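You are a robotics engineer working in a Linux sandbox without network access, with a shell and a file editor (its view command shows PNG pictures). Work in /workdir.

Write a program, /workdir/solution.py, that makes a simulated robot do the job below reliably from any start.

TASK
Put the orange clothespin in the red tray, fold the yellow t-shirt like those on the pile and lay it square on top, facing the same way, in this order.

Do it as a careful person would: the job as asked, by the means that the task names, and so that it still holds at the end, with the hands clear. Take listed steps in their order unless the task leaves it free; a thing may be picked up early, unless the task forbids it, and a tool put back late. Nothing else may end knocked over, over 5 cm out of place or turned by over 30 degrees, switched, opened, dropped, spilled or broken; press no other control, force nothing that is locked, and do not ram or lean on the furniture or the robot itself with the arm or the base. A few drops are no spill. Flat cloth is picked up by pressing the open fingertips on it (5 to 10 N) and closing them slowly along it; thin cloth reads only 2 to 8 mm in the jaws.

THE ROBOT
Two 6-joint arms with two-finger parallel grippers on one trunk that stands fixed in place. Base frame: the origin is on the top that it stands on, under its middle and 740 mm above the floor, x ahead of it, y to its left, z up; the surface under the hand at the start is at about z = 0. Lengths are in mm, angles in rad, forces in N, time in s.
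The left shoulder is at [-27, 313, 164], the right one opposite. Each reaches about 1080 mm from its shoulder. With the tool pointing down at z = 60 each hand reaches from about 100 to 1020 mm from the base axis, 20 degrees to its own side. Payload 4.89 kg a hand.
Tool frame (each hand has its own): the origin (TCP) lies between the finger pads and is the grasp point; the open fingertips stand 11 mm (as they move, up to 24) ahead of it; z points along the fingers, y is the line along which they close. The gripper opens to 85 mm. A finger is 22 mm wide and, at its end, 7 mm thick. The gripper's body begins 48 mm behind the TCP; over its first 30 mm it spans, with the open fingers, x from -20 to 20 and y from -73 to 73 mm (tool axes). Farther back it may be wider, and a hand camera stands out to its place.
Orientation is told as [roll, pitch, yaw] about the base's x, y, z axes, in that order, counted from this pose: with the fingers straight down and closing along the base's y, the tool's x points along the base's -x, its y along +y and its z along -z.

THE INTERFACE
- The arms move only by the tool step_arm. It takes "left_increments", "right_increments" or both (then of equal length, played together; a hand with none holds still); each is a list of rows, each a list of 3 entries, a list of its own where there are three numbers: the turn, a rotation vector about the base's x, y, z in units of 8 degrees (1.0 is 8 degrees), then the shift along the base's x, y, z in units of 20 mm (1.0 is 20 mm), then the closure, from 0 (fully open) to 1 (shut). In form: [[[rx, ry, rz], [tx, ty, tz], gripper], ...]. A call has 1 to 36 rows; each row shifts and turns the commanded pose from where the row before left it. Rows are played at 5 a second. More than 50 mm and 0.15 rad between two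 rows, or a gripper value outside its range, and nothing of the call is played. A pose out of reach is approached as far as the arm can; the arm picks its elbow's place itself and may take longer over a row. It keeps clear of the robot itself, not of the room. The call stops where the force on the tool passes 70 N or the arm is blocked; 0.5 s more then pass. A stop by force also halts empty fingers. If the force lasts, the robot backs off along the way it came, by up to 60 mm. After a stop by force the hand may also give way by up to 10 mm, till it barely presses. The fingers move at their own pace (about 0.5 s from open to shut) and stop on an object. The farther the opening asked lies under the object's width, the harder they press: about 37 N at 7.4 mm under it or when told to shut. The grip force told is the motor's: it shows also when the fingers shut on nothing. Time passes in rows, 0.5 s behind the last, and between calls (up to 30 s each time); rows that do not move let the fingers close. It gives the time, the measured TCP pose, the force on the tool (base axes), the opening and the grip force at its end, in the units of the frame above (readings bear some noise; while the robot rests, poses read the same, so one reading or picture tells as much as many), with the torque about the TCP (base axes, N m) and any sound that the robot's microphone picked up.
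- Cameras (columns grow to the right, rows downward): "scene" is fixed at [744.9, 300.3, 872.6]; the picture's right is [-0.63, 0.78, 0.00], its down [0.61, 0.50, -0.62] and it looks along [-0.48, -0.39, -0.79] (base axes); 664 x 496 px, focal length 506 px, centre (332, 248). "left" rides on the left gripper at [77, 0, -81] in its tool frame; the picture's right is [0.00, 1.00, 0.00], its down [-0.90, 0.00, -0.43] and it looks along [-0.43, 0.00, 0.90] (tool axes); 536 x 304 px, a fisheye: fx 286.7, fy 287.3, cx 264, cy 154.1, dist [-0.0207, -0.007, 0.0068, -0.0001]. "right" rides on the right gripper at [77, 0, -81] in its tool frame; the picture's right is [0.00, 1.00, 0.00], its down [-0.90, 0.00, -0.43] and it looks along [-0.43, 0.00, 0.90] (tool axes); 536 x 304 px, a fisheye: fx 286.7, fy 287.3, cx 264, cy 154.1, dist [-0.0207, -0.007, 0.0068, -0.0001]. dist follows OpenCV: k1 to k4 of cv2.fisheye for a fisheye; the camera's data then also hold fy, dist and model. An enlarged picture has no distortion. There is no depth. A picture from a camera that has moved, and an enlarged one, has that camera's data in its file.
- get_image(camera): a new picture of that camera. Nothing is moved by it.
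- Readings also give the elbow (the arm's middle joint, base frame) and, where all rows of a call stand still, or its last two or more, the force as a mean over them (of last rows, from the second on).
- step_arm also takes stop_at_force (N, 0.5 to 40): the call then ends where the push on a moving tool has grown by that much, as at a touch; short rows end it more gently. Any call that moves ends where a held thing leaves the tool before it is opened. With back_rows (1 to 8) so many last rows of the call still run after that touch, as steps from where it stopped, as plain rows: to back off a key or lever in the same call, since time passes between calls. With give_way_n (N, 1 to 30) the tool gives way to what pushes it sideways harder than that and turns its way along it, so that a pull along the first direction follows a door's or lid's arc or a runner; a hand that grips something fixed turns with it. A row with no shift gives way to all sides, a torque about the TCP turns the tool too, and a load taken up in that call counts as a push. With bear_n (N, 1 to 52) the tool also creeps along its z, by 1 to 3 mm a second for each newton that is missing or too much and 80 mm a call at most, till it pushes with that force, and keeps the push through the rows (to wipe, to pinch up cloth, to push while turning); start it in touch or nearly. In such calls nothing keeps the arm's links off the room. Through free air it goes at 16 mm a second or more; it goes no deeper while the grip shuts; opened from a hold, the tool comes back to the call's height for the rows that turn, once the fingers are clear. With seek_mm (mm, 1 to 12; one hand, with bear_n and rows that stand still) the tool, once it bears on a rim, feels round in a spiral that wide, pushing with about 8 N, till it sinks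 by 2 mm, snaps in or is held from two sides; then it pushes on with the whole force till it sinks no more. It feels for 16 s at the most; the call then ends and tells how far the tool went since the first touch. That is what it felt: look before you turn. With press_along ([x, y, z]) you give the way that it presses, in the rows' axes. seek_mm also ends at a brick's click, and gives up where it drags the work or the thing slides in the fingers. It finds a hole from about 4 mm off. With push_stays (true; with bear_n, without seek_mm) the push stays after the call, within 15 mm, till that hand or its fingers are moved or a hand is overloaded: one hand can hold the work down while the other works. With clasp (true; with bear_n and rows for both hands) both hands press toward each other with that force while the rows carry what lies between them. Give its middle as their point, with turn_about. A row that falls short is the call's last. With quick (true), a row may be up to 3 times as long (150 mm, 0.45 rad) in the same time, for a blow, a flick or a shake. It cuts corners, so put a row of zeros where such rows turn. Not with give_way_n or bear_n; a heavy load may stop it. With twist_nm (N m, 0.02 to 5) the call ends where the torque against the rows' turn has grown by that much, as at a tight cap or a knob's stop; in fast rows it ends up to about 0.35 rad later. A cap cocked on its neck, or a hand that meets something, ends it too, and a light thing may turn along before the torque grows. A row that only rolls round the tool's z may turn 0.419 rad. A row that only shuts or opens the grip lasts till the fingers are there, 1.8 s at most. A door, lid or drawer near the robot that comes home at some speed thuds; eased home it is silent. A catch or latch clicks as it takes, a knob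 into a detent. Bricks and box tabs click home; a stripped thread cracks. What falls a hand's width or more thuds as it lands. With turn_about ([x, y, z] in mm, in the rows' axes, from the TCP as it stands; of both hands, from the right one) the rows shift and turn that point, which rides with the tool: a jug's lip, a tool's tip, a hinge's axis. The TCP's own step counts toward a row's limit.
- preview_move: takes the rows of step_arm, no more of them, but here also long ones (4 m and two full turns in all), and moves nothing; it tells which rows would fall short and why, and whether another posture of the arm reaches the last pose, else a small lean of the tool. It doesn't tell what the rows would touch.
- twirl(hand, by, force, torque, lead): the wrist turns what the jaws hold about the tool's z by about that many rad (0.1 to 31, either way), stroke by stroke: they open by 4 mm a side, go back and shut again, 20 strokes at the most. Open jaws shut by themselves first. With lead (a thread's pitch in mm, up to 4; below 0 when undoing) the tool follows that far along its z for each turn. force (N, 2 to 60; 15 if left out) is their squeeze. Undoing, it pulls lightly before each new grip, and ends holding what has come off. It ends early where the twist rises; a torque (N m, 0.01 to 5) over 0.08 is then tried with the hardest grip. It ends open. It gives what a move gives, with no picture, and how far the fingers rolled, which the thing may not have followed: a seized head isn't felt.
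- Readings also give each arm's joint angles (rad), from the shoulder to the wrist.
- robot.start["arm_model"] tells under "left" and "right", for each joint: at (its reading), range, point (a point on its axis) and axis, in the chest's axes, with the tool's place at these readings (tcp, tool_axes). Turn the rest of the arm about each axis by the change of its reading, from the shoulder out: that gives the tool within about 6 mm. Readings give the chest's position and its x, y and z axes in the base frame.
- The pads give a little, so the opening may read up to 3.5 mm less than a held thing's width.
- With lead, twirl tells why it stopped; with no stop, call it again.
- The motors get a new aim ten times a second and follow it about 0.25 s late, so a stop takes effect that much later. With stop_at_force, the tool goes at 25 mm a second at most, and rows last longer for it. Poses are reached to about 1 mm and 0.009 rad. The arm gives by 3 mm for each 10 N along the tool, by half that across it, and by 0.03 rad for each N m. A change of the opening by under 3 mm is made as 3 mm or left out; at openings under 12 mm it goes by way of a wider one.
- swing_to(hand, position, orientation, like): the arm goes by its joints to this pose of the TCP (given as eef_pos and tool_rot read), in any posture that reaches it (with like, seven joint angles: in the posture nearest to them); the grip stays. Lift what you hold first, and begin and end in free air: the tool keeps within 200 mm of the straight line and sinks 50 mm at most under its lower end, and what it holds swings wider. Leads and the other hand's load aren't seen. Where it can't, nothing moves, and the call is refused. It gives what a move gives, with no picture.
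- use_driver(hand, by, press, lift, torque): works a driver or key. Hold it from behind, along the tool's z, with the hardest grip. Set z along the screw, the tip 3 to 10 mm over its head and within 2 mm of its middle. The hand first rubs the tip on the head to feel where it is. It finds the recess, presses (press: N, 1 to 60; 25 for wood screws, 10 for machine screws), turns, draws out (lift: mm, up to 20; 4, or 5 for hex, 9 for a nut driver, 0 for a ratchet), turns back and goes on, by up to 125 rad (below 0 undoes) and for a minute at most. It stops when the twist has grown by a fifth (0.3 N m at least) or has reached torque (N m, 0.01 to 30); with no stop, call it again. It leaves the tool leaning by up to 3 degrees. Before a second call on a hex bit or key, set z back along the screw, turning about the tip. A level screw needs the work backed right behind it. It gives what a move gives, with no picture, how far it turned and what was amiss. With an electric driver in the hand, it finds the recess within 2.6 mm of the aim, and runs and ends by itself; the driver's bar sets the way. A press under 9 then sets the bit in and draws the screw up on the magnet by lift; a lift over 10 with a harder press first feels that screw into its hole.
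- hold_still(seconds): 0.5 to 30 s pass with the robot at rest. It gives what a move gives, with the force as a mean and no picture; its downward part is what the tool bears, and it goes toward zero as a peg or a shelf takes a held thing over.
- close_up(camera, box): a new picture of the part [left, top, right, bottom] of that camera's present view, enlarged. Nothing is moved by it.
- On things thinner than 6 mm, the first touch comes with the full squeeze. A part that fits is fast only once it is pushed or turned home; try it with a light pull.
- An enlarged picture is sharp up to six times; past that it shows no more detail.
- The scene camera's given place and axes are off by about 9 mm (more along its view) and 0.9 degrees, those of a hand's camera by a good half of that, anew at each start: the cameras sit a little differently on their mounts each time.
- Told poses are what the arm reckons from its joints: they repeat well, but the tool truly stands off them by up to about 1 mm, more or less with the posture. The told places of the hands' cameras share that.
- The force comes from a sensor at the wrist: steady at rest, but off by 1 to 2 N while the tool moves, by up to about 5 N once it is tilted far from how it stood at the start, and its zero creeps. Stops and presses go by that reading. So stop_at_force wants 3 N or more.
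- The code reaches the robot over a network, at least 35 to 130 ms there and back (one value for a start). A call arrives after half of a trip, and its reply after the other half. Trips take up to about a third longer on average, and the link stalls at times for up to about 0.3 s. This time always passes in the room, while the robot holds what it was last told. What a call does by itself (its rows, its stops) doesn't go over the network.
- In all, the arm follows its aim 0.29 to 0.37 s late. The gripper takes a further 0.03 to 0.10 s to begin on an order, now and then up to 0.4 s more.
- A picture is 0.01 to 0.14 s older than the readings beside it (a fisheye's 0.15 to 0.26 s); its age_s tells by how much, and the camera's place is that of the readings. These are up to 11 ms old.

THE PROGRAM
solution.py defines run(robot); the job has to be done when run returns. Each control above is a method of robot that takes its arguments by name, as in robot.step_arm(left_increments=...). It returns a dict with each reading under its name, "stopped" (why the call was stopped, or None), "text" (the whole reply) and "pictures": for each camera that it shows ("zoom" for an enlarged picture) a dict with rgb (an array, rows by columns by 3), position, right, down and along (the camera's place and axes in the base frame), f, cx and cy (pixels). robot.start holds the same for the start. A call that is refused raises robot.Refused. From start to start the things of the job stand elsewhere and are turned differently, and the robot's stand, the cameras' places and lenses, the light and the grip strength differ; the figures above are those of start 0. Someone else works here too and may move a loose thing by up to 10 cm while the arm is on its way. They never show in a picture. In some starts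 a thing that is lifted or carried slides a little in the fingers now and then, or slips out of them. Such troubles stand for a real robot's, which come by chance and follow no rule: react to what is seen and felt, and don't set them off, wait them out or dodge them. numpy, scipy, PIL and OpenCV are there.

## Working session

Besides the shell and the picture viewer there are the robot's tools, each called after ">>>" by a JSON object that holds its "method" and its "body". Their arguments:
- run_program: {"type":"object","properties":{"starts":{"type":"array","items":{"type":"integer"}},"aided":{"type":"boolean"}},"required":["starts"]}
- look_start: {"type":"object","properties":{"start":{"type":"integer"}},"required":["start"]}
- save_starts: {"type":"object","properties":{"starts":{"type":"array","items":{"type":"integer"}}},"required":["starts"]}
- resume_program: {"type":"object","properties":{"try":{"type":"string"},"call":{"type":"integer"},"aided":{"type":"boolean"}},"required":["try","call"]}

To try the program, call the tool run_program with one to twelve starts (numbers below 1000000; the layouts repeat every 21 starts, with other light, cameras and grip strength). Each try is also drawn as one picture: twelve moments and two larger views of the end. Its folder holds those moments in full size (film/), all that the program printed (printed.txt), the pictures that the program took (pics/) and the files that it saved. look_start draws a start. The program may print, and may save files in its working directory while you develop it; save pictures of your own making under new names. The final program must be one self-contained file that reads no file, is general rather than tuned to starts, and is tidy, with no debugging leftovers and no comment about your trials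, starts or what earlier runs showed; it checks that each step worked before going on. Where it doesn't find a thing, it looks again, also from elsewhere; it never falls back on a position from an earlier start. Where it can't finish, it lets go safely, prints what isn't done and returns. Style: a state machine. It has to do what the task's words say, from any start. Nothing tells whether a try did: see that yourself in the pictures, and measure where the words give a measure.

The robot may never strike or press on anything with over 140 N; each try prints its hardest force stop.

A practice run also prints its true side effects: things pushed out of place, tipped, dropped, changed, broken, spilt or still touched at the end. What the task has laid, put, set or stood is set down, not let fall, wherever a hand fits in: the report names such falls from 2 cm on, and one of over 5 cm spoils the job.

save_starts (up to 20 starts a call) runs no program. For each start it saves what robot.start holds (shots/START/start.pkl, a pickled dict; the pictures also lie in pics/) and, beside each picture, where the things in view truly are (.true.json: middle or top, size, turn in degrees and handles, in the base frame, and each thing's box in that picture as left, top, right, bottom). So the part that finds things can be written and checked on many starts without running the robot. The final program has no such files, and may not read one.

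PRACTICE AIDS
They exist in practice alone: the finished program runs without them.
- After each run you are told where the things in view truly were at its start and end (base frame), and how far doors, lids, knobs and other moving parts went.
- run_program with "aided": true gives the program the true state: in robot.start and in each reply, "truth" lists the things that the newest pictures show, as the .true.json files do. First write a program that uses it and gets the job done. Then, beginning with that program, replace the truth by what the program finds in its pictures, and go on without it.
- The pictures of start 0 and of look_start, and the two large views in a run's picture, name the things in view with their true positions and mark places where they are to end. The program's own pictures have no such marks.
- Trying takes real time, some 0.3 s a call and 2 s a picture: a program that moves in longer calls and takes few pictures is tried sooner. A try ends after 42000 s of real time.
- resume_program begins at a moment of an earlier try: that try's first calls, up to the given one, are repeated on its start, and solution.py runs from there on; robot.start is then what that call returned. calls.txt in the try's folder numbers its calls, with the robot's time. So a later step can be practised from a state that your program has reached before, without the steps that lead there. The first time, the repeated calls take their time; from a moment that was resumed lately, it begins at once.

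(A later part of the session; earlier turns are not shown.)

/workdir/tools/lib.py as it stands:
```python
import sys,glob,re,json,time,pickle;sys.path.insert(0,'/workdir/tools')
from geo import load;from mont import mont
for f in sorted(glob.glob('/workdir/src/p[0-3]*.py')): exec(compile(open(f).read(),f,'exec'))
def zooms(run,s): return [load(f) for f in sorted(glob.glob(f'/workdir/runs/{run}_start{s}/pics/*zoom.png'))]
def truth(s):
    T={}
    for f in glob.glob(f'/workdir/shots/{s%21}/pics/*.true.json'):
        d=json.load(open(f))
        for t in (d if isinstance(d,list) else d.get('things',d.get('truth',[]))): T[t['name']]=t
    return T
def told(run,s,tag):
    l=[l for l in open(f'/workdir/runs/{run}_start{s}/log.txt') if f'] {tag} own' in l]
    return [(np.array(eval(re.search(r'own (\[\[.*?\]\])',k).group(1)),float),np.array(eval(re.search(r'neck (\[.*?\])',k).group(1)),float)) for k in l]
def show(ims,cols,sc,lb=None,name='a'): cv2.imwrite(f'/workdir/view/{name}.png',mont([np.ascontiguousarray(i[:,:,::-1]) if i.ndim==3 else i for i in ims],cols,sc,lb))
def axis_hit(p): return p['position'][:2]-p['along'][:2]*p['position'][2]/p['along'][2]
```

>>> {"method": "run_program", "body": {"starts": [1,2,4,6,7,8,10,12,15,18,19,20]}}

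```text
start 1: the program ran to its end; ended at 211 s after 129 calls; force stops 0; side effects: wj tee is still touched; picture: runs/016_start1/film.png
truly, at the start (base frame, mm): orange clothespin middle [332.0, 258.0, 19.0], turned -35.0 degrees; red tray inside top [286.0, 151.0, 15.0], turned -89.0 degrees; yellow t-shirt middle [505.0, -483.0, 28.0], its own corners (two of the hem, then the upper outer ends) [[441.0, -474.0, 2.0], [481.0, -557.0, 2.0], [514.0, -580.0, 1.0], [451.0, -408.0, 1.0]], the middle of its top edge [607.0, -490.0, 2.0], 21% lying open; red tray middle [286.0, 151.0, 26.0], turned -89.0 degrees
truly, at the end (base frame, mm): orange clothespin middle [285.0, 150.0, 23.0], turned -39.0 degrees; red tray inside top [286.0, 151.0, 15.0], turned -89.0 degrees; yellow t-shirt middle [75.0, 197.0, 65.0], its own corners (two of the hem, then the upper outer ends) [[173.0, 261.0, 54.0], [146.0, 141.0, 59.0], [106.0, 219.0, 65.0], [128.0, 158.0, 71.0]], the middle of its top edge [195.0, 202.0, 54.0], 29% lying open; empty can middle [565.0, 670.0, 161.0], turned 10.0 degrees; empty can middle [640.0, 670.0, 161.0], turned -30.0 degrees; red tray middle [286.0, 151.0, 26.0], turned -89.0 degrees
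Done.

start 2: the program ran to its end; ended at 200 s after 141 calls; force stops 0; side effects: wj tee is still touched; picture: runs/016_start2/film.png
truly, at the start (base frame, mm): orange clothespin middle [293.0, 303.0, 19.0], turned -105.0 degrees; red tray inside top [263.0, 149.0, 15.0], turned -96.0 degrees; yellow t-shirt middle [445.0, -511.0, 28.0], its own corners (two of the hem, then the upper outer ends) [[392.0, -473.0, 2.0], [390.0, -565.0, 2.0], [409.0, -601.0, 1.0], [431.0, -419.0, 1.0]], the middle of its top edge [532.0, -563.0, 2.0], 21% lying open; canning lid middle [430.0, 630.0, 211.0], turned -10.0 degrees; empty can middle [515.0, 620.0, 161.0], turned 10.0 degrees; canning lid middle [330.0, 630.0, 211.0], turned -10.0 degrees; new apple sauce jar middle [430.0, 630.0, 157.0], turned -10.0 degrees; empty can middle [590.0, 620.0, 161.0], turned -30.0 degrees; new plum jam jar middle [330.0, 630.0, 157.0], turned -10.0 degrees; empty can middle [590.0, 705.0, 161.0], turned 50.0 degrees; jar sealer pump middle [185.0, 750.0, 256.0], slid to -0.0 (shut 0.0, open 40.0)
truly, at the end (base frame, mm): orange clothespin middle [263.0, 149.0, 23.0], turned -147.0 degrees; red tray inside top [263.0, 149.0, 15.0], turned -96.0 degrees; yellow t-shirt middle [61.0, 224.0, 64.0], its own corners (two of the hem, then the upper outer ends) [[177.0, 303.0, 48.0], [129.0, 164.0, 59.0], [96.0, 257.0, 60.0], [96.0, 185.0, 74.0]], the middle of its top edge [179.0, 220.0, 54.0], 29% lying open; canning lid middle [430.0, 630.0, 211.0], turned -10.0 degrees; empty can middle [515.0, 620.0, 161.0], turned 10.0 degrees; new apple sauce jar middle [430.0, 630.0, 157.0], turned -10.0 degrees; empty can middle [590.0, 620.0, 161.0], turned -30.0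 degrees; canning lid middle [330.0, 630.0, 211.0], turned -10.0 degrees; new plum jam jar middle [330.0, 630.0, 157.0], turned -10.0 degrees; empty can middle [590.0, 705.0, 161.0], turned 50.0 degrees; red tray middle [263.0, 149.0, 26.0], turned -96.0 degrees
truly, parts that move: jar sealer pump slides from 0 (shut) to 40 (open) mm: -0 at the start, -0 to -0 on the way, -0 at the end
Done.

start 4: the program ran to its end; ended at 196 s after 133 calls; force stops 0; side effects: sealer head was changed; picture: runs/016_start4/film.png
truly, at the start (base frame, mm): orange clothespin middle [188.0, 341.0, 8.0], turned 80.0 degrees; red tray inside top [218.0, 191.0, 15.0], turned 100.0 degrees; yellow t-shirt middle [334.0, -436.0, 28.0], its own corners (two of the hem, then the upper outer ends) [[274.0, -409.0, 2.0], [289.0, -500.0, 2.0], [315.0, -531.0, 1.0], [303.0, -348.0, 1.0]], the middle of its top edge [429.0, -472.0, 2.0], 21% lying open; canning lid middle [380.0, 680.0, 211.0], turned -10.0 degrees; empty can middle [465.0, 670.0, 161.0], turned 10.0 degrees; empty can middle [540.0, 670.0, 161.0], turned -30.0 degrees; canning lid middle [280.0, 680.0, 211.0], turned -10.0 degrees; new apple sauce jar middle [380.0, 680.0, 157.0], turned -10.0 degrees; new plum jam jar middle [280.0, 680.0, 157.0], turned -10.0 degrees; empty can middle [540.0, 755.0, 161.0], turned 50.0 degrees
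truly, at the end (base frame, mm): orange clothespin middle [218.0, 192.0, 23.0], turned 49.0 degrees; red tray inside top [218.0, 191.0, 15.0], turned 100.0 degrees; yellow t-shirt middle [-22.0, 199.0, 66.0], its own corners (two of the hem, then the upper outer ends) [[75.0, 268.0, 57.0], [47.0, 135.0, 63.0], [28.0, 196.0, 68.0], [22.0, 162.0, 78.0]], the middle of its top edge [96.0, 205.0, 54.0], 30% lying open; empty can middle [465.0, 670.0, 161.0], turned 10.0 degrees; canning lid middle [380.0, 680.0, 211.0], turned -10.0 degrees; empty can middle [540.0, 670.0, 161.0], turned -30.0 degrees; new apple sauce jar middle [380.0, 680.0, 157.0], turned -10.0 degrees; canning lid middle [280.0, 680.0, 211.0], turned -10.0 degrees; new plum jam jar middle [280.0, 680.0, 157.0], turned -10.0 degrees; empty can middle [540.0, 755.0, 161.0], turned 50.0 degrees; red tray middle [218.0, 191.0, 26.0], turned 100.0 degrees
truly, parts that move: fabric dyes drawer slides from 0 (shut) to 241 (open) mm: 0 at the start, 0 to 0 on the way, 0 at the end; cedar blocks drawer slides from 0 (shut) to 241 (open) mm: 0 at the start, 0 to 0 on the way, 0 at the end
Done.

start 6: the program ran to its end; ended at 93 s after 100 calls; force stops 0; side effects: none; picture: runs/016_start6/film.png
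truly, at the start (base frame, mm): orange clothespin middle [181.0, 339.0, 17.0], turned -129.0 degrees; red tray inside top [198.0, 221.0, 15.0], turned 27.0 degrees; yellow t-shirt middle [284.0, -415.0, 28.0], its own corners (two of the hem, then the upper outer ends) [[221.0, -398.0, 2.0], [251.0, -485.0, 2.0], [281.0, -512.0, 1.0], [239.0, -333.0, 1.0]], the middle of its top edge [384.0, -434.0, 2.0], 20% lying open
truly, at the end (base frame, mm): yellow t-shirt middle [284.0, -415.0, 28.0], its own corners (two of the hem, then the upper outer ends) [[221.0, -398.0, 2.0], [251.0, -485.0, 2.0], [281.0, -512.0, 1.0], [239.0, -333.0, 1.0]], the middle of its top edge [384.0, -434.0, 2.0], 20% lying open; red tray middle [198.0, 221.0, 26.0], turned 27.0 degrees
spread: no posture reaches there
spread: no posture reaches there
spread: no posture reaches there
spread: no posture reaches there
spread: no posture reaches there
spread: no posture reaches there
spread: no posture reaches there
Not done: fold the t-shirt, lay it square on the pile

start 7: the program ran to its end; ended at 190 s after 125 calls; force stops 0; side effects: wj tee is still touched; picture: runs/016_start7/film.png
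truly, at the start (base frame, mm): orange clothespin middle [239.0, 264.0, 19.0], turned 37.0 degrees; red tray inside top [241.0, 165.0, 15.0], turned -86.0 degrees; yellow t-shirt middle [397.0, -485.0, 28.0], its own corners (two of the hem, then the upper outer ends) [[342.0, -450.0, 2.0], [345.0, -542.0, 2.0], [366.0, -577.0, 1.0], [378.0, -394.0, 1.0]], the middle of its top edge [487.0, -533.0, 2.0], 21% lying open
truly, at the end (base frame, mm): orange clothespin middle [241.0, 167.0, 23.0], turned 44.0 degrees; red tray inside top [241.0, 165.0, 15.0], turned -86.0 degrees; yellow t-shirt middle [29.0, 195.0, 67.0], its own corners (two of the hem, then the upper outer ends) [[125.0, 262.0, 55.0], [92.0, 132.0, 69.0], [82.0, 189.0, 70.0], [73.0, 167.0, 80.0]], the middle of its top edge [145.0, 220.0, 54.0], 28% lying open; empty can middle [590.0, 620.0, 161.0], turned -30.0 degrees; red tray middle [241.0, 165.0, 26.0], turned -86.0 degrees
Done.

start 8: the program ran to its end; ended at 204 s after 129 calls; force stops 0; side effects: wj tee is still touched; picture: runs/016_start8/film.png
truly, at the start (base frame, mm): orange clothespin middle [302.0, 359.0, 8.0], turned 45.0 degrees; red tray inside top [288.0, 155.0, 15.0], turned -90.0 degrees; yellow t-shirt middle [457.0, -446.0, 28.0], its own corners (two of the hem, then the upper outer ends) [[392.0, -454.0, 2.0], [453.0, -523.0, 2.0], [491.0, -537.0, 1.0], [385.0, -387.0, 1.0]], the middle of its top edge [557.0, -426.0, 2.0], 20% lying open; canning lid middle [480.0, 680.0, 211.0], turned -10.0 degrees; canning lid middle [380.0, 680.0, 211.0], turned -10.0 degrees; new apple sauce jar middle [480.0, 680.0, 157.0], turned -10.0 degrees; new plum jam jar middle [380.0, 680.0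, 157.0], turned -10.0 degrees; empty can middle [565.0, 670.0, 161.0], turned 10.0 degrees; empty can middle [640.0, 670.0, 161.0], turned -30.0 degrees; empty can middle [640.0, 755.0, 161.0], turned 50.0 degrees; jar sealer middle [165.0, 780.0, 230.0], turned 0.0 degrees; red tray middle [288.0, 155.0, 26.0], turned -90.0 degrees
truly, at the end (base frame, mm): orange clothespin middle [288.0, 156.0, 23.0], turned 40.0 degrees; red tray inside top [288.0, 155.0, 15.0], turned -90.0 degrees; yellow t-shirt middle [81.0, 204.0, 66.0], its own corners (two of the hem, then the upper outer ends) [[150.0, 284.0, 55.0], [146.0, 146.0, 55.0], [142.0, 223.0, 70.0], [136.0, 182.0, 71.0]], the middle of its top edge [201.0, 217.0, 54.0], 31% lying open; canning lid middle [480.0, 680.0, 211.0], turned -10.0 degrees; canning lid middle [380.0, 680.0, 211.0], turned -10.0 degrees; empty can middle [565.0, 670.0, 161.0], turned 10.0 degrees; new apple sauce jar middle [480.0, 680.0, 157.0], turned -10.0 degrees; new plum jam jar middle [380.0, 680.0, 157.0], turned -10.0 degrees; empty can middle [640.0, 670.0, 161.0], turned -30.0 degrees; red tray middle [288.0, 155.0, 26.0], turned -90.0 degrees; empty can middle [640.0, 755.0, 161.0], turned 50.0 degrees
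Done.

start 10: the program ran to its end; ended at 192 s after 129 calls; force stops 0; side effects: wj tee is still touched; picture: runs/016_start10/film.png
truly, at the start (base frame, mm): orange clothespin middle [345.0, 330.0, 15.0], turned 147.0 degrees; red tray inside top [333.0, 203.0, 15.0], turned 14.0 degrees; yellow t-shirt middle [461.0, -454.0, 28.0], its own corners (two of the hem, then the upper outer ends) [[396.0, -455.0, 2.0], [449.0, -530.0, 2.0], [485.0, -548.0, 1.0], [395.0, -388.0, 1.0]], the middle of its top edge [563.0, -445.0, 2.0], 20% lying open; red tray middle [333.0, 203.0, 26.0], turned 14.0 degrees
truly, at the end (base frame, mm): orange clothespin middle [335.0, 205.0, 23.0], turned 143.0 degrees; red tray inside top [333.0, 203.0, 15.0], turned 14.0 degrees; yellow t-shirt middle [77.0, 201.0, 67.0], its own corners (two of the hem, then the upper outer ends) [[157.0, 296.0, 49.0], [143.0, 143.0, 64.0], [101.0, 196.0, 82.0], [129.0, 170.0, 80.0]], the middle of its top edge [194.0, 205.0, 54.0], 30% lying open; canning lid middle [480.0, 680.0, 211.0], turned -10.0 degrees; canning lid middle [380.0, 680.0, 211.0], turned -10.0 degrees; empty can middle [565.0, 670.0, 161.0], turned 10.0 degrees; new apple sauce jar middle [480.0, 680.0, 157.0], turned -10.0 degrees; new plum jam jar middle [380.0, 680.0, 157.0], turned -10.0 degrees; empty can middle [640.0, 670.0, 161.0], turned -30.0 degrees; red tray middle [333.0, 203.0, 26.0], turned 14.0 degrees; empty can middle [640.0, 755.0, 161.0], turned 50.0 degrees
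Done.

start 12: the program ran to its end; ended at 195 s after 121 calls; force stops 0; side effects: wj tee is still touched; picture: runs/016_start12/film.png
truly, at the start (base frame, mm): orange clothespin middle [344.0, 267.0, 17.0], turned 110.0 degrees; red tray inside top [280.0, 145.0, 15.0], turned -90.0 degrees; yellow t-shirt middle [413.0, -454.0, 28.0], its own corners (two of the hem, then the upper outer ends) [[362.0, -414.0, 2.0], [355.0, -505.0, 2.0], [373.0, -542.0, 1.0], [404.0, -361.0, 1.0]], the middle of its top edge [498.0, -511.0, 2.0], 21% lying open; red tray middle [280.0, 145.0, 26.0], turned -90.0 degrees
truly, at the end (base frame, mm): orange clothespin middle [281.0, 147.0, 23.0], turned 137.0 degrees; red tray inside top [280.0, 145.0, 15.0], turned -90.0 degrees; yellow t-shirt middle [66.0, 192.0, 66.0], its own corners (two of the hem, then the upper outer ends) [[166.0, 243.0, 57.0], [139.0, 142.0, 57.0], [112.0, 228.0, 71.0], [104.0, 143.0, 71.0]], the middle of its top edge [188.0, 200.0, 54.0], 28% lying open; empty can middle [640.0, 670.0, 161.0], turned -30.0 degrees; red tray middle [280.0, 145.0, 26.0], turned -90.0 degrees
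Done.

start 15: the program ran to its end; ended at 197 s after 131 calls; force stops 0; side effects: wj tee is still touched; picture: runs/016_start15/film.png
truly, at the start (base frame, mm): orange clothespin middle [273.0, 387.0, 8.0], turned -73.0 degrees; red tray inside top [238.0, 181.0, 15.0], turned -90.0 degrees; yellow t-shirt middle [437.0, -390.0, 28.0], its own corners (two of the hem, then the upper outer ends) [[379.0, -360.0, 2.0], [390.0, -451.0, 2.0], [414.0, -484.0, 1.0], [410.0, -301.0, 1.0]], the middle of its top edge [531.0, -429.0, 2.0], 21% lying open; canning lid middle [430.0, 730.0, 211.0], turned -10.0 degrees; empty can middle [515.0, 720.0, 161.0], turned 10.0 degrees; empty can middle [590.0, 720.0, 161.0], turned -30.0 degrees; new apple sauce jar middle [430.0, 730.0, 157.0], turned -10.0 degrees; canning lid middle [330.0, 730.0, 211.0], turned -10.0 degrees; empty can middle [590.0, 805.0, 161.0], turned 50.0 degrees; new plum jam jar middle [330.0, 730.0, 157.0], turned -10.0 degrees
truly, at the end (base frame, mm): orange clothespin middle [239.0, 180.0, 23.0], turned -40.0 degrees; red tray inside top [238.0, 181.0, 15.0], turned -90.0 degrees; yellow t-shirt middle [34.0, 228.0, 66.0], its own corners (two of the hem, then the upper outer ends) [[126.0, 300.0, 54.0], [106.0, 154.0, 61.0], [68.0, 246.0, 62.0], [88.0, 206.0, 77.0]], the middle of its top edge [154.0, 234.0, 54.0], 30% lying open; canning lid middle [430.0, 730.0, 211.0], turned -10.0 degrees; empty can middle [515.0, 720.0, 161.0], turned 10.0 degrees; new apple sauce jar middle [430.0, 730.0, 157.0], turned -10.0 degrees; empty can middle [590.0, 720.0, 161.0], turned -30.0 degrees; canning lid middle [330.0, 730.0, 211.0], turned -10.0 degrees; new plum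 jam jar middle [330.0, 730.0, 157.0], turned -10.0 degrees; red tray middle [238.0, 181.0, 26.0], turned -90.0 degrees
truly, parts that move: fabric dyes drawer slides from 0 (shut) to 241 (open) mm: 0 at the start, 0 to 0 on the way, 0 at the end; cedar blocks drawer slides from 0 (shut) to 241 (open) mm: 0 at the start, 0 to 0 on the way, 0 at the end
Done.

start 18: the program ran to its end; ended at 195 s after 129 calls; force stops 0; side effects: wj tee is still touched; picture: runs/016_start18/film.png
truly, at the start (base frame, mm): orange clothespin middle [326.0, 321.0, 15.0], turned -46.0 degrees; red tray inside top [360.0, 194.0, 13.0], turned 63.0 degrees; yellow t-shirt middle [431.0, -464.0, 28.0], its own corners (two of the hem, then the upper outer ends) [[381.0, -423.0, 2.0], [372.0, -514.0, 2.0], [389.0, -551.0, 1.0], [424.0, -371.0, 1.0]], the middle of its top edge [515.0, -523.0, 2.0], 20% lying open; empty can middle [565.0, 670.0, 161.0], turned 10.0 degrees; canning lid middle [480.0, 680.0, 211.0], turned -10.0 degrees; empty can middle [640.0, 670.0, 161.0], turned -30.0 degrees; new apple sauce jar middle [480.0, 680.0, 157.0], turned -10.0 degrees; empty can middle [640.0, 755.0, 161.0], turned 50.0 degrees; canning lid middle [380.0, 680.0, 211.0], turned -10.0 degrees; new plum jam jar middle [380.0, 680.0, 157.0], turned -10.0 degrees
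truly, at the end (base frame, mm): orange clothespin middle [389.0, 224.0, 18.0], turned -55.0 degrees; red tray inside top [384.0, 214.0, 10.0], turned 81.0 degrees; yellow t-shirt middle [77.0, 202.0, 65.0], its own corners (two of the hem, then the upper outer ends) [[170.0, 289.0, 54.0], [143.0, 122.0, 57.0], [121.0, 225.0, 65.0], [112.0, 162.0, 75.0]], the middle of its top edge [197.0, 206.0, 54.0], 30% lying open; canning lid middle [480.0, 680.0, 211.0], turned -10.0 degrees; canning lid middle [380.0, 680.0, 211.0], turned -10.0 degrees; empty can middle [565.0, 670.0, 161.0], turned 10.0 degrees; new apple sauce jar middle [480.0, 680.0, 157.0], turned -10.0 degrees; red tray middle [386.0, 214.0, 21.0], turned 81.0 degrees; new plum jam jar middle [380.0, 680.0, 157.0], turned -10.0 degrees; empty can middle [640.0, 670.0, 161.0], turned -30.0 degrees; empty can middle [640.0, 755.0, 161.0], turned 50.0 degrees
Done.

start 19: the program ran to its end; ended at 197 s after 141 calls; force stops 0; side effects: wj tee is still touched; picture: runs/016_start19/film.png
truly, at the start (base frame, mm): orange clothespin middle [340.0, 323.0, 8.0], turned -137.0 degrees; red tray inside top [263.0, 141.0, 15.0], turned -98.0 degrees; yellow t-shirt middle [458.0, -550.0, 28.0], its own corners (two of the hem, then the upper outer ends) [[400.0, -520.0, 2.0], [410.0, -611.0, 2.0], [435.0, -644.0, 1.0], [432.0, -460.0, 1.0]], the middle of its top edge [552.0, -590.0, 2.0], 21% lying open; red tray middle [263.0, 141.0, 26.0], turned -98.0 degrees
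truly, at the end (base frame, mm): orange clothespin middle [262.0, 141.0, 23.0], turned -148.0 degrees; red tray inside top [263.0, 141.0, 15.0], turned -98.0 degrees; yellow t-shirt middle [66.0, 218.0, 65.0], its own corners (two of the hem, then the upper outer ends) [[161.0, 305.0, 34.0], [130.0, 145.0, 61.0], [110.0, 225.0, 58.0], [132.0, 182.0, 68.0]], the middle of its top edge [185.0, 210.0, 54.0], 30% lying open; canning lid middle [430.0, 630.0, 211.0], turned -10.0 degrees; empty can middle [515.0, 620.0, 161.0], turned 10.0 degrees; new apple sauce jar middle [430.0, 630.0, 157.0], turned -10.0 degrees; empty can middle [590.0, 620.0, 161.0], turned -30.0 degrees; canning lid middle [330.0, 630.0, 211.0], turned -10.0 degrees; new plum jam jar middle [330.0, 630.0, 157.0], turned -10.0 degrees; empty can middle [590.0, 705.0, 161.0], turned 50.0 degrees; red tray middle [263.0, 141.0, 26.0], turned -98.0 degrees
Done.

start 20: the program ran to its end; ended at 211 s after 132 calls; force stops 0; side effects: wj tee is still touched; picture: runs/016_start20/film.png
truly, at the start (base frame, mm): orange clothespin middle [270.0, 338.0, 16.0], turned 43.0 degrees; red tray inside top [328.0, 223.0, 15.0], turned 81.0 degrees; yellow t-shirt middle [448.0, -484.0, 28.0], its own corners (two of the hem, then the upper outer ends) [[383.0, -490.0, 2.0], [441.0, -561.0, 2.0], [479.0, -575.0, 1.0], [378.0, -423.0, 1.0]], the middle of its top edge [549.0, -467.0, 2.0], 20% lying open; red tray middle [328.0, 223.0, 26.0], turned 81.0 degrees
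truly, at the end (base frame, mm): orange clothespin middle [324.0, 228.0, 23.0], turned 32.0 degrees; red tray inside top [328.0, 223.0, 15.0], turned 81.0 degrees; yellow t-shirt middle [72.0, 215.0, 66.0], its own corners (two of the hem, then the upper outer ends) [[166.0, 296.0, 61.0], [145.0, 152.0, 64.0], [104.0, 234.0, 59.0], [92.0, 211.0, 74.0]], the middle of its top edge [189.0, 234.0, 54.0], 28% lying open; empty can middle [565.0, 670.0, 161.0], turned 10.0 degrees; empty can middle [640.0, 670.0, 161.0], turned -30.0 degrees; red tray middle [328.0, 223.0, 26.0], turned 81.0 degrees
Done.
```

```bash
cd /workdir; for s in 1 2 4 7 8 10 12 15 18 19 20; do echo "== $s" $(grep -h "package\|strip\|leans\|on pile\|placed\|pile 4\|pile 3" runs/016_start$s/log.txt | cut -d' ' -f2- | sed 's/array//g; s/edge \([0-9]*\)\.[0-9]*/T\1/'); done; cat runs/016_start1/log.txt | cut -c1-140 | tail -42; rm -f view/a.png; python3 - <<'E'
exec(open('/workdir/tools/lib.py').read())
ims=[];lb=[]
for s in (1,2,4,7,8,10,12,15,18,19,20):
    z=zooms('016',s); ims.append(z[-1]['rgb'][90:480,70:460]);lb.append(s)
show(ims,4,1,lb)
E
```

```text
== 1 T787 pile 45.0 [98, 197] 1.8 [216, 178] strip [230, -4] [447, 184] package [223, 184] leans [([-0.45, -0.12]), ([ 0.25, -0. ])] placed [7.6, 6.8] on pile [-12, 2] -1.5 [225, 189] [-126, -97] [101, 98]
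== 2 T736 pile 41.0 [84, 217] -4.4 [217, 178] strip [227, -4] [443, 182] package [222, 188] leans [([-0.55, -0.3 ]), ([0.25, 0. ])] placed [6.8, 6.8] on pile [-11, 6] 3.2 [225, 186] [-122, -90] [103, 106]
== 4 T685 pile 37.0 [2, 205] 0.6 [221, 182] strip [226, -5] [443, 190] package [228, 189] leans [([-0.3, -0. ]), ([ 0.62, -0. ])] placed [6.7, 6.7] on pile [-13, -1] -0.9 [239, 195] [-134, -103] [105, 97]
== 7 T738 pile 39.0 [52, 197] 6.5 [216, 178] strip [224, -8] [439, 186] package [226, 185] leans [([-0.3, -0. ]), ([0.45, 0. ])] placed [7.2, 6.8] on pile [-10, 1] 0.5 [225, 194] [-122, -100] [103, 100]
== 8 T787 pile 43.0 [103, 204] 1.2 [217, 178] strip [227, 2] [443, 185] package [229, 188] leans [([-0.45, -0.12]), ([ 0.25, -0. ])] placed [7.2, 7.7] on pile [-9, 3] 2.5 [234, 201] [-123, -100] [110, 107]
== 10 T790 pile 43.0 [103, 202] 1.2 [217, 179] strip [225, -7] [444, 186] package [226, 192] leans [([-0.45, -0.12]), ([ 0.25, -0. ])] placed [6.6, 6.6] on pile [-14, 3] 0.9 [227, 199] [-126, -101] [99, 110]
== 12 T785 pile 43.0 [93, 193] 1.8 [218, 179] strip [225, 0] [441, 174] package [227, 179] leans [([-0.45, 0. ]), ([ 0.25, -0. ])] placed [7.1, 7.1] on pile [-15, 1] 0.2 [230, 183] [-130, -93] [100, 94]
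== 15 T739 pile 43.0 [53, 228] 1.8 [217, 178] strip [228, -4] [443, 185] package [223, 189] leans [([-0.45, -0.12]), ([ 0.25, -0. ])] placed [6.9, 6.3] on pile [-3, 0] -1.1 [230, 199] [-119, -105] [111, 104]
== 18 T787 pile 43.0 [103, 205] -1.0 [218, 178] strip [227, 0] [445, 181] package [230, 188] leans [([-0.45, -0.12]), ([ 0.25, -0. ])] placed [7.2, 7.2] on pile [-11, -2] -0.4 [232, 196] [-127, -108] [105, 99]
== 19 T739 pile 43.0 [87, 212] -5.9 [217, 179] strip [226, -6] [444, 179] package [227, 186] leans [([-0.55, -0.3 ]), ([ 0.25, -0. ])] placed [6.2, 6.6] on pile [-7, 3] 1.2 [228, 195] [-122, -97] [108, 104]
== 20 T787 pile 43.0 [95, 212] 2.4 [216, 180] strip [228, -3] [445, 180] package [225, 182] leans [([-0.45, -0.12]), ([ 0.25, -0. ])] placed [6.9, 7.2] on pile [-11, 5] 2.8 [226, 190] [-121, -93] [104, 106]
[83] gripped 14.8 [330, 259, 12] [1, -1] [0, -1, 0]
[92] over tray [284, 151, 63] ([281, 151], [81, 17]) ([283, 151], [99, 88]) [284, 151] 14.8
[98] set down [284, 151, 19] [0, 0, 0]
[113] cuffs [[435, -410], [527, -585]] tilt -0.16 [538, -605, 108]
[122] drift left [435, -410] [-1.  6.] 0.94
[435] hold [('left', 5.6, [1, 0, 3])]
[569] drift right [527, -585] [4. 3.] 0.95
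[915] hold [('right', 3.2, [0, -1, 6])]
[1084] hold [('left', 3.2, [1, -1, 0]), ('right', 3.2, [1, 1, 1])]
[1237] drift left [415, -28] [0. 4.] 0.99
[1238] drift right [401, -321] [-1.  1.] 0.99
[1289] hold [('left', 3.2, [-2, 0, 8]), ('right', 2.9, [-8, 0, 32])]
[1289] place [330, -280] 52 hem [[411, -16], [396, -333]]
[1376] hold [('left', 2.9, [0, -1, 0]), ('right', 2.9, [-1, 0, 0])]
[1629] flat [336, -293] 54 434
[1635] side 1 [441, 152] [100, 245] ['left', 'right']
[1638] drift left [470, 131] [-2.  4.] 0.97
[1640] drift right [209, -74] [-2.  2.] 0.99
[1703] hold [('left', 2.3, [-2, 2, 9]), ('right', 2.3, [0, 1, 5])]
[1794] folded [2.3, 2.3]
[1839] side 1 [448, 89] [100, 92] []
[1839] side -1 [412, 155] [100, 234] ['left', 'right']
[1843] drift left [687, -64] [0. 1.] 0.98
[1844] drift right [574, -343] [0. 1.] 0.98
[1915] hold [('left', 2.3, [1, -3, 6]), ('right', 2.9, [2, 0, 7])]
[1997] folded [2.3, 2.9]
[2039] side 1 [451, 81] [100, 89] []
[2039] side -1 [442, 98] [100, 94] []
[2044] strip [230, -4] [447, 184]
[2048] drift left [551, 108] [ 0. -2.] 0.91
[2050] drift right [658, 13] [-2.  0.] 0.98
[2117] hold [('left', 2.0, [2, 2, 8]), ('right', 4.0, [1, 2, 8])]
[2209] halved [2.0, 3.6]
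[2256] package [223, 184]
[2260] drift left [417, -74] [-2.  0.] 0.96
[2261] drift right [527, -158] [ 1. -1.] 0.98
[2377] hold [('left', 7.9, [3, 2, 11]), ('right', 7.6, [1, 3, 12])]
[2490] hold [('left', 7.6, [0, -2, 0]), ('right', 7.2, [-1, 1, 0])]
[2551] leans [array([-0.45, -0.12]), array([ 0.25, -0.  ])]
[2689] hold [('left', 7.6, [0, 0, 0]), ('right', 6.8, [0, 1, 0])]
[2870] placed [7.6, 6.8]
[2951] on pile [-12, 2] -1.5 [225, 189] [-126, -97] [101, 98]
```

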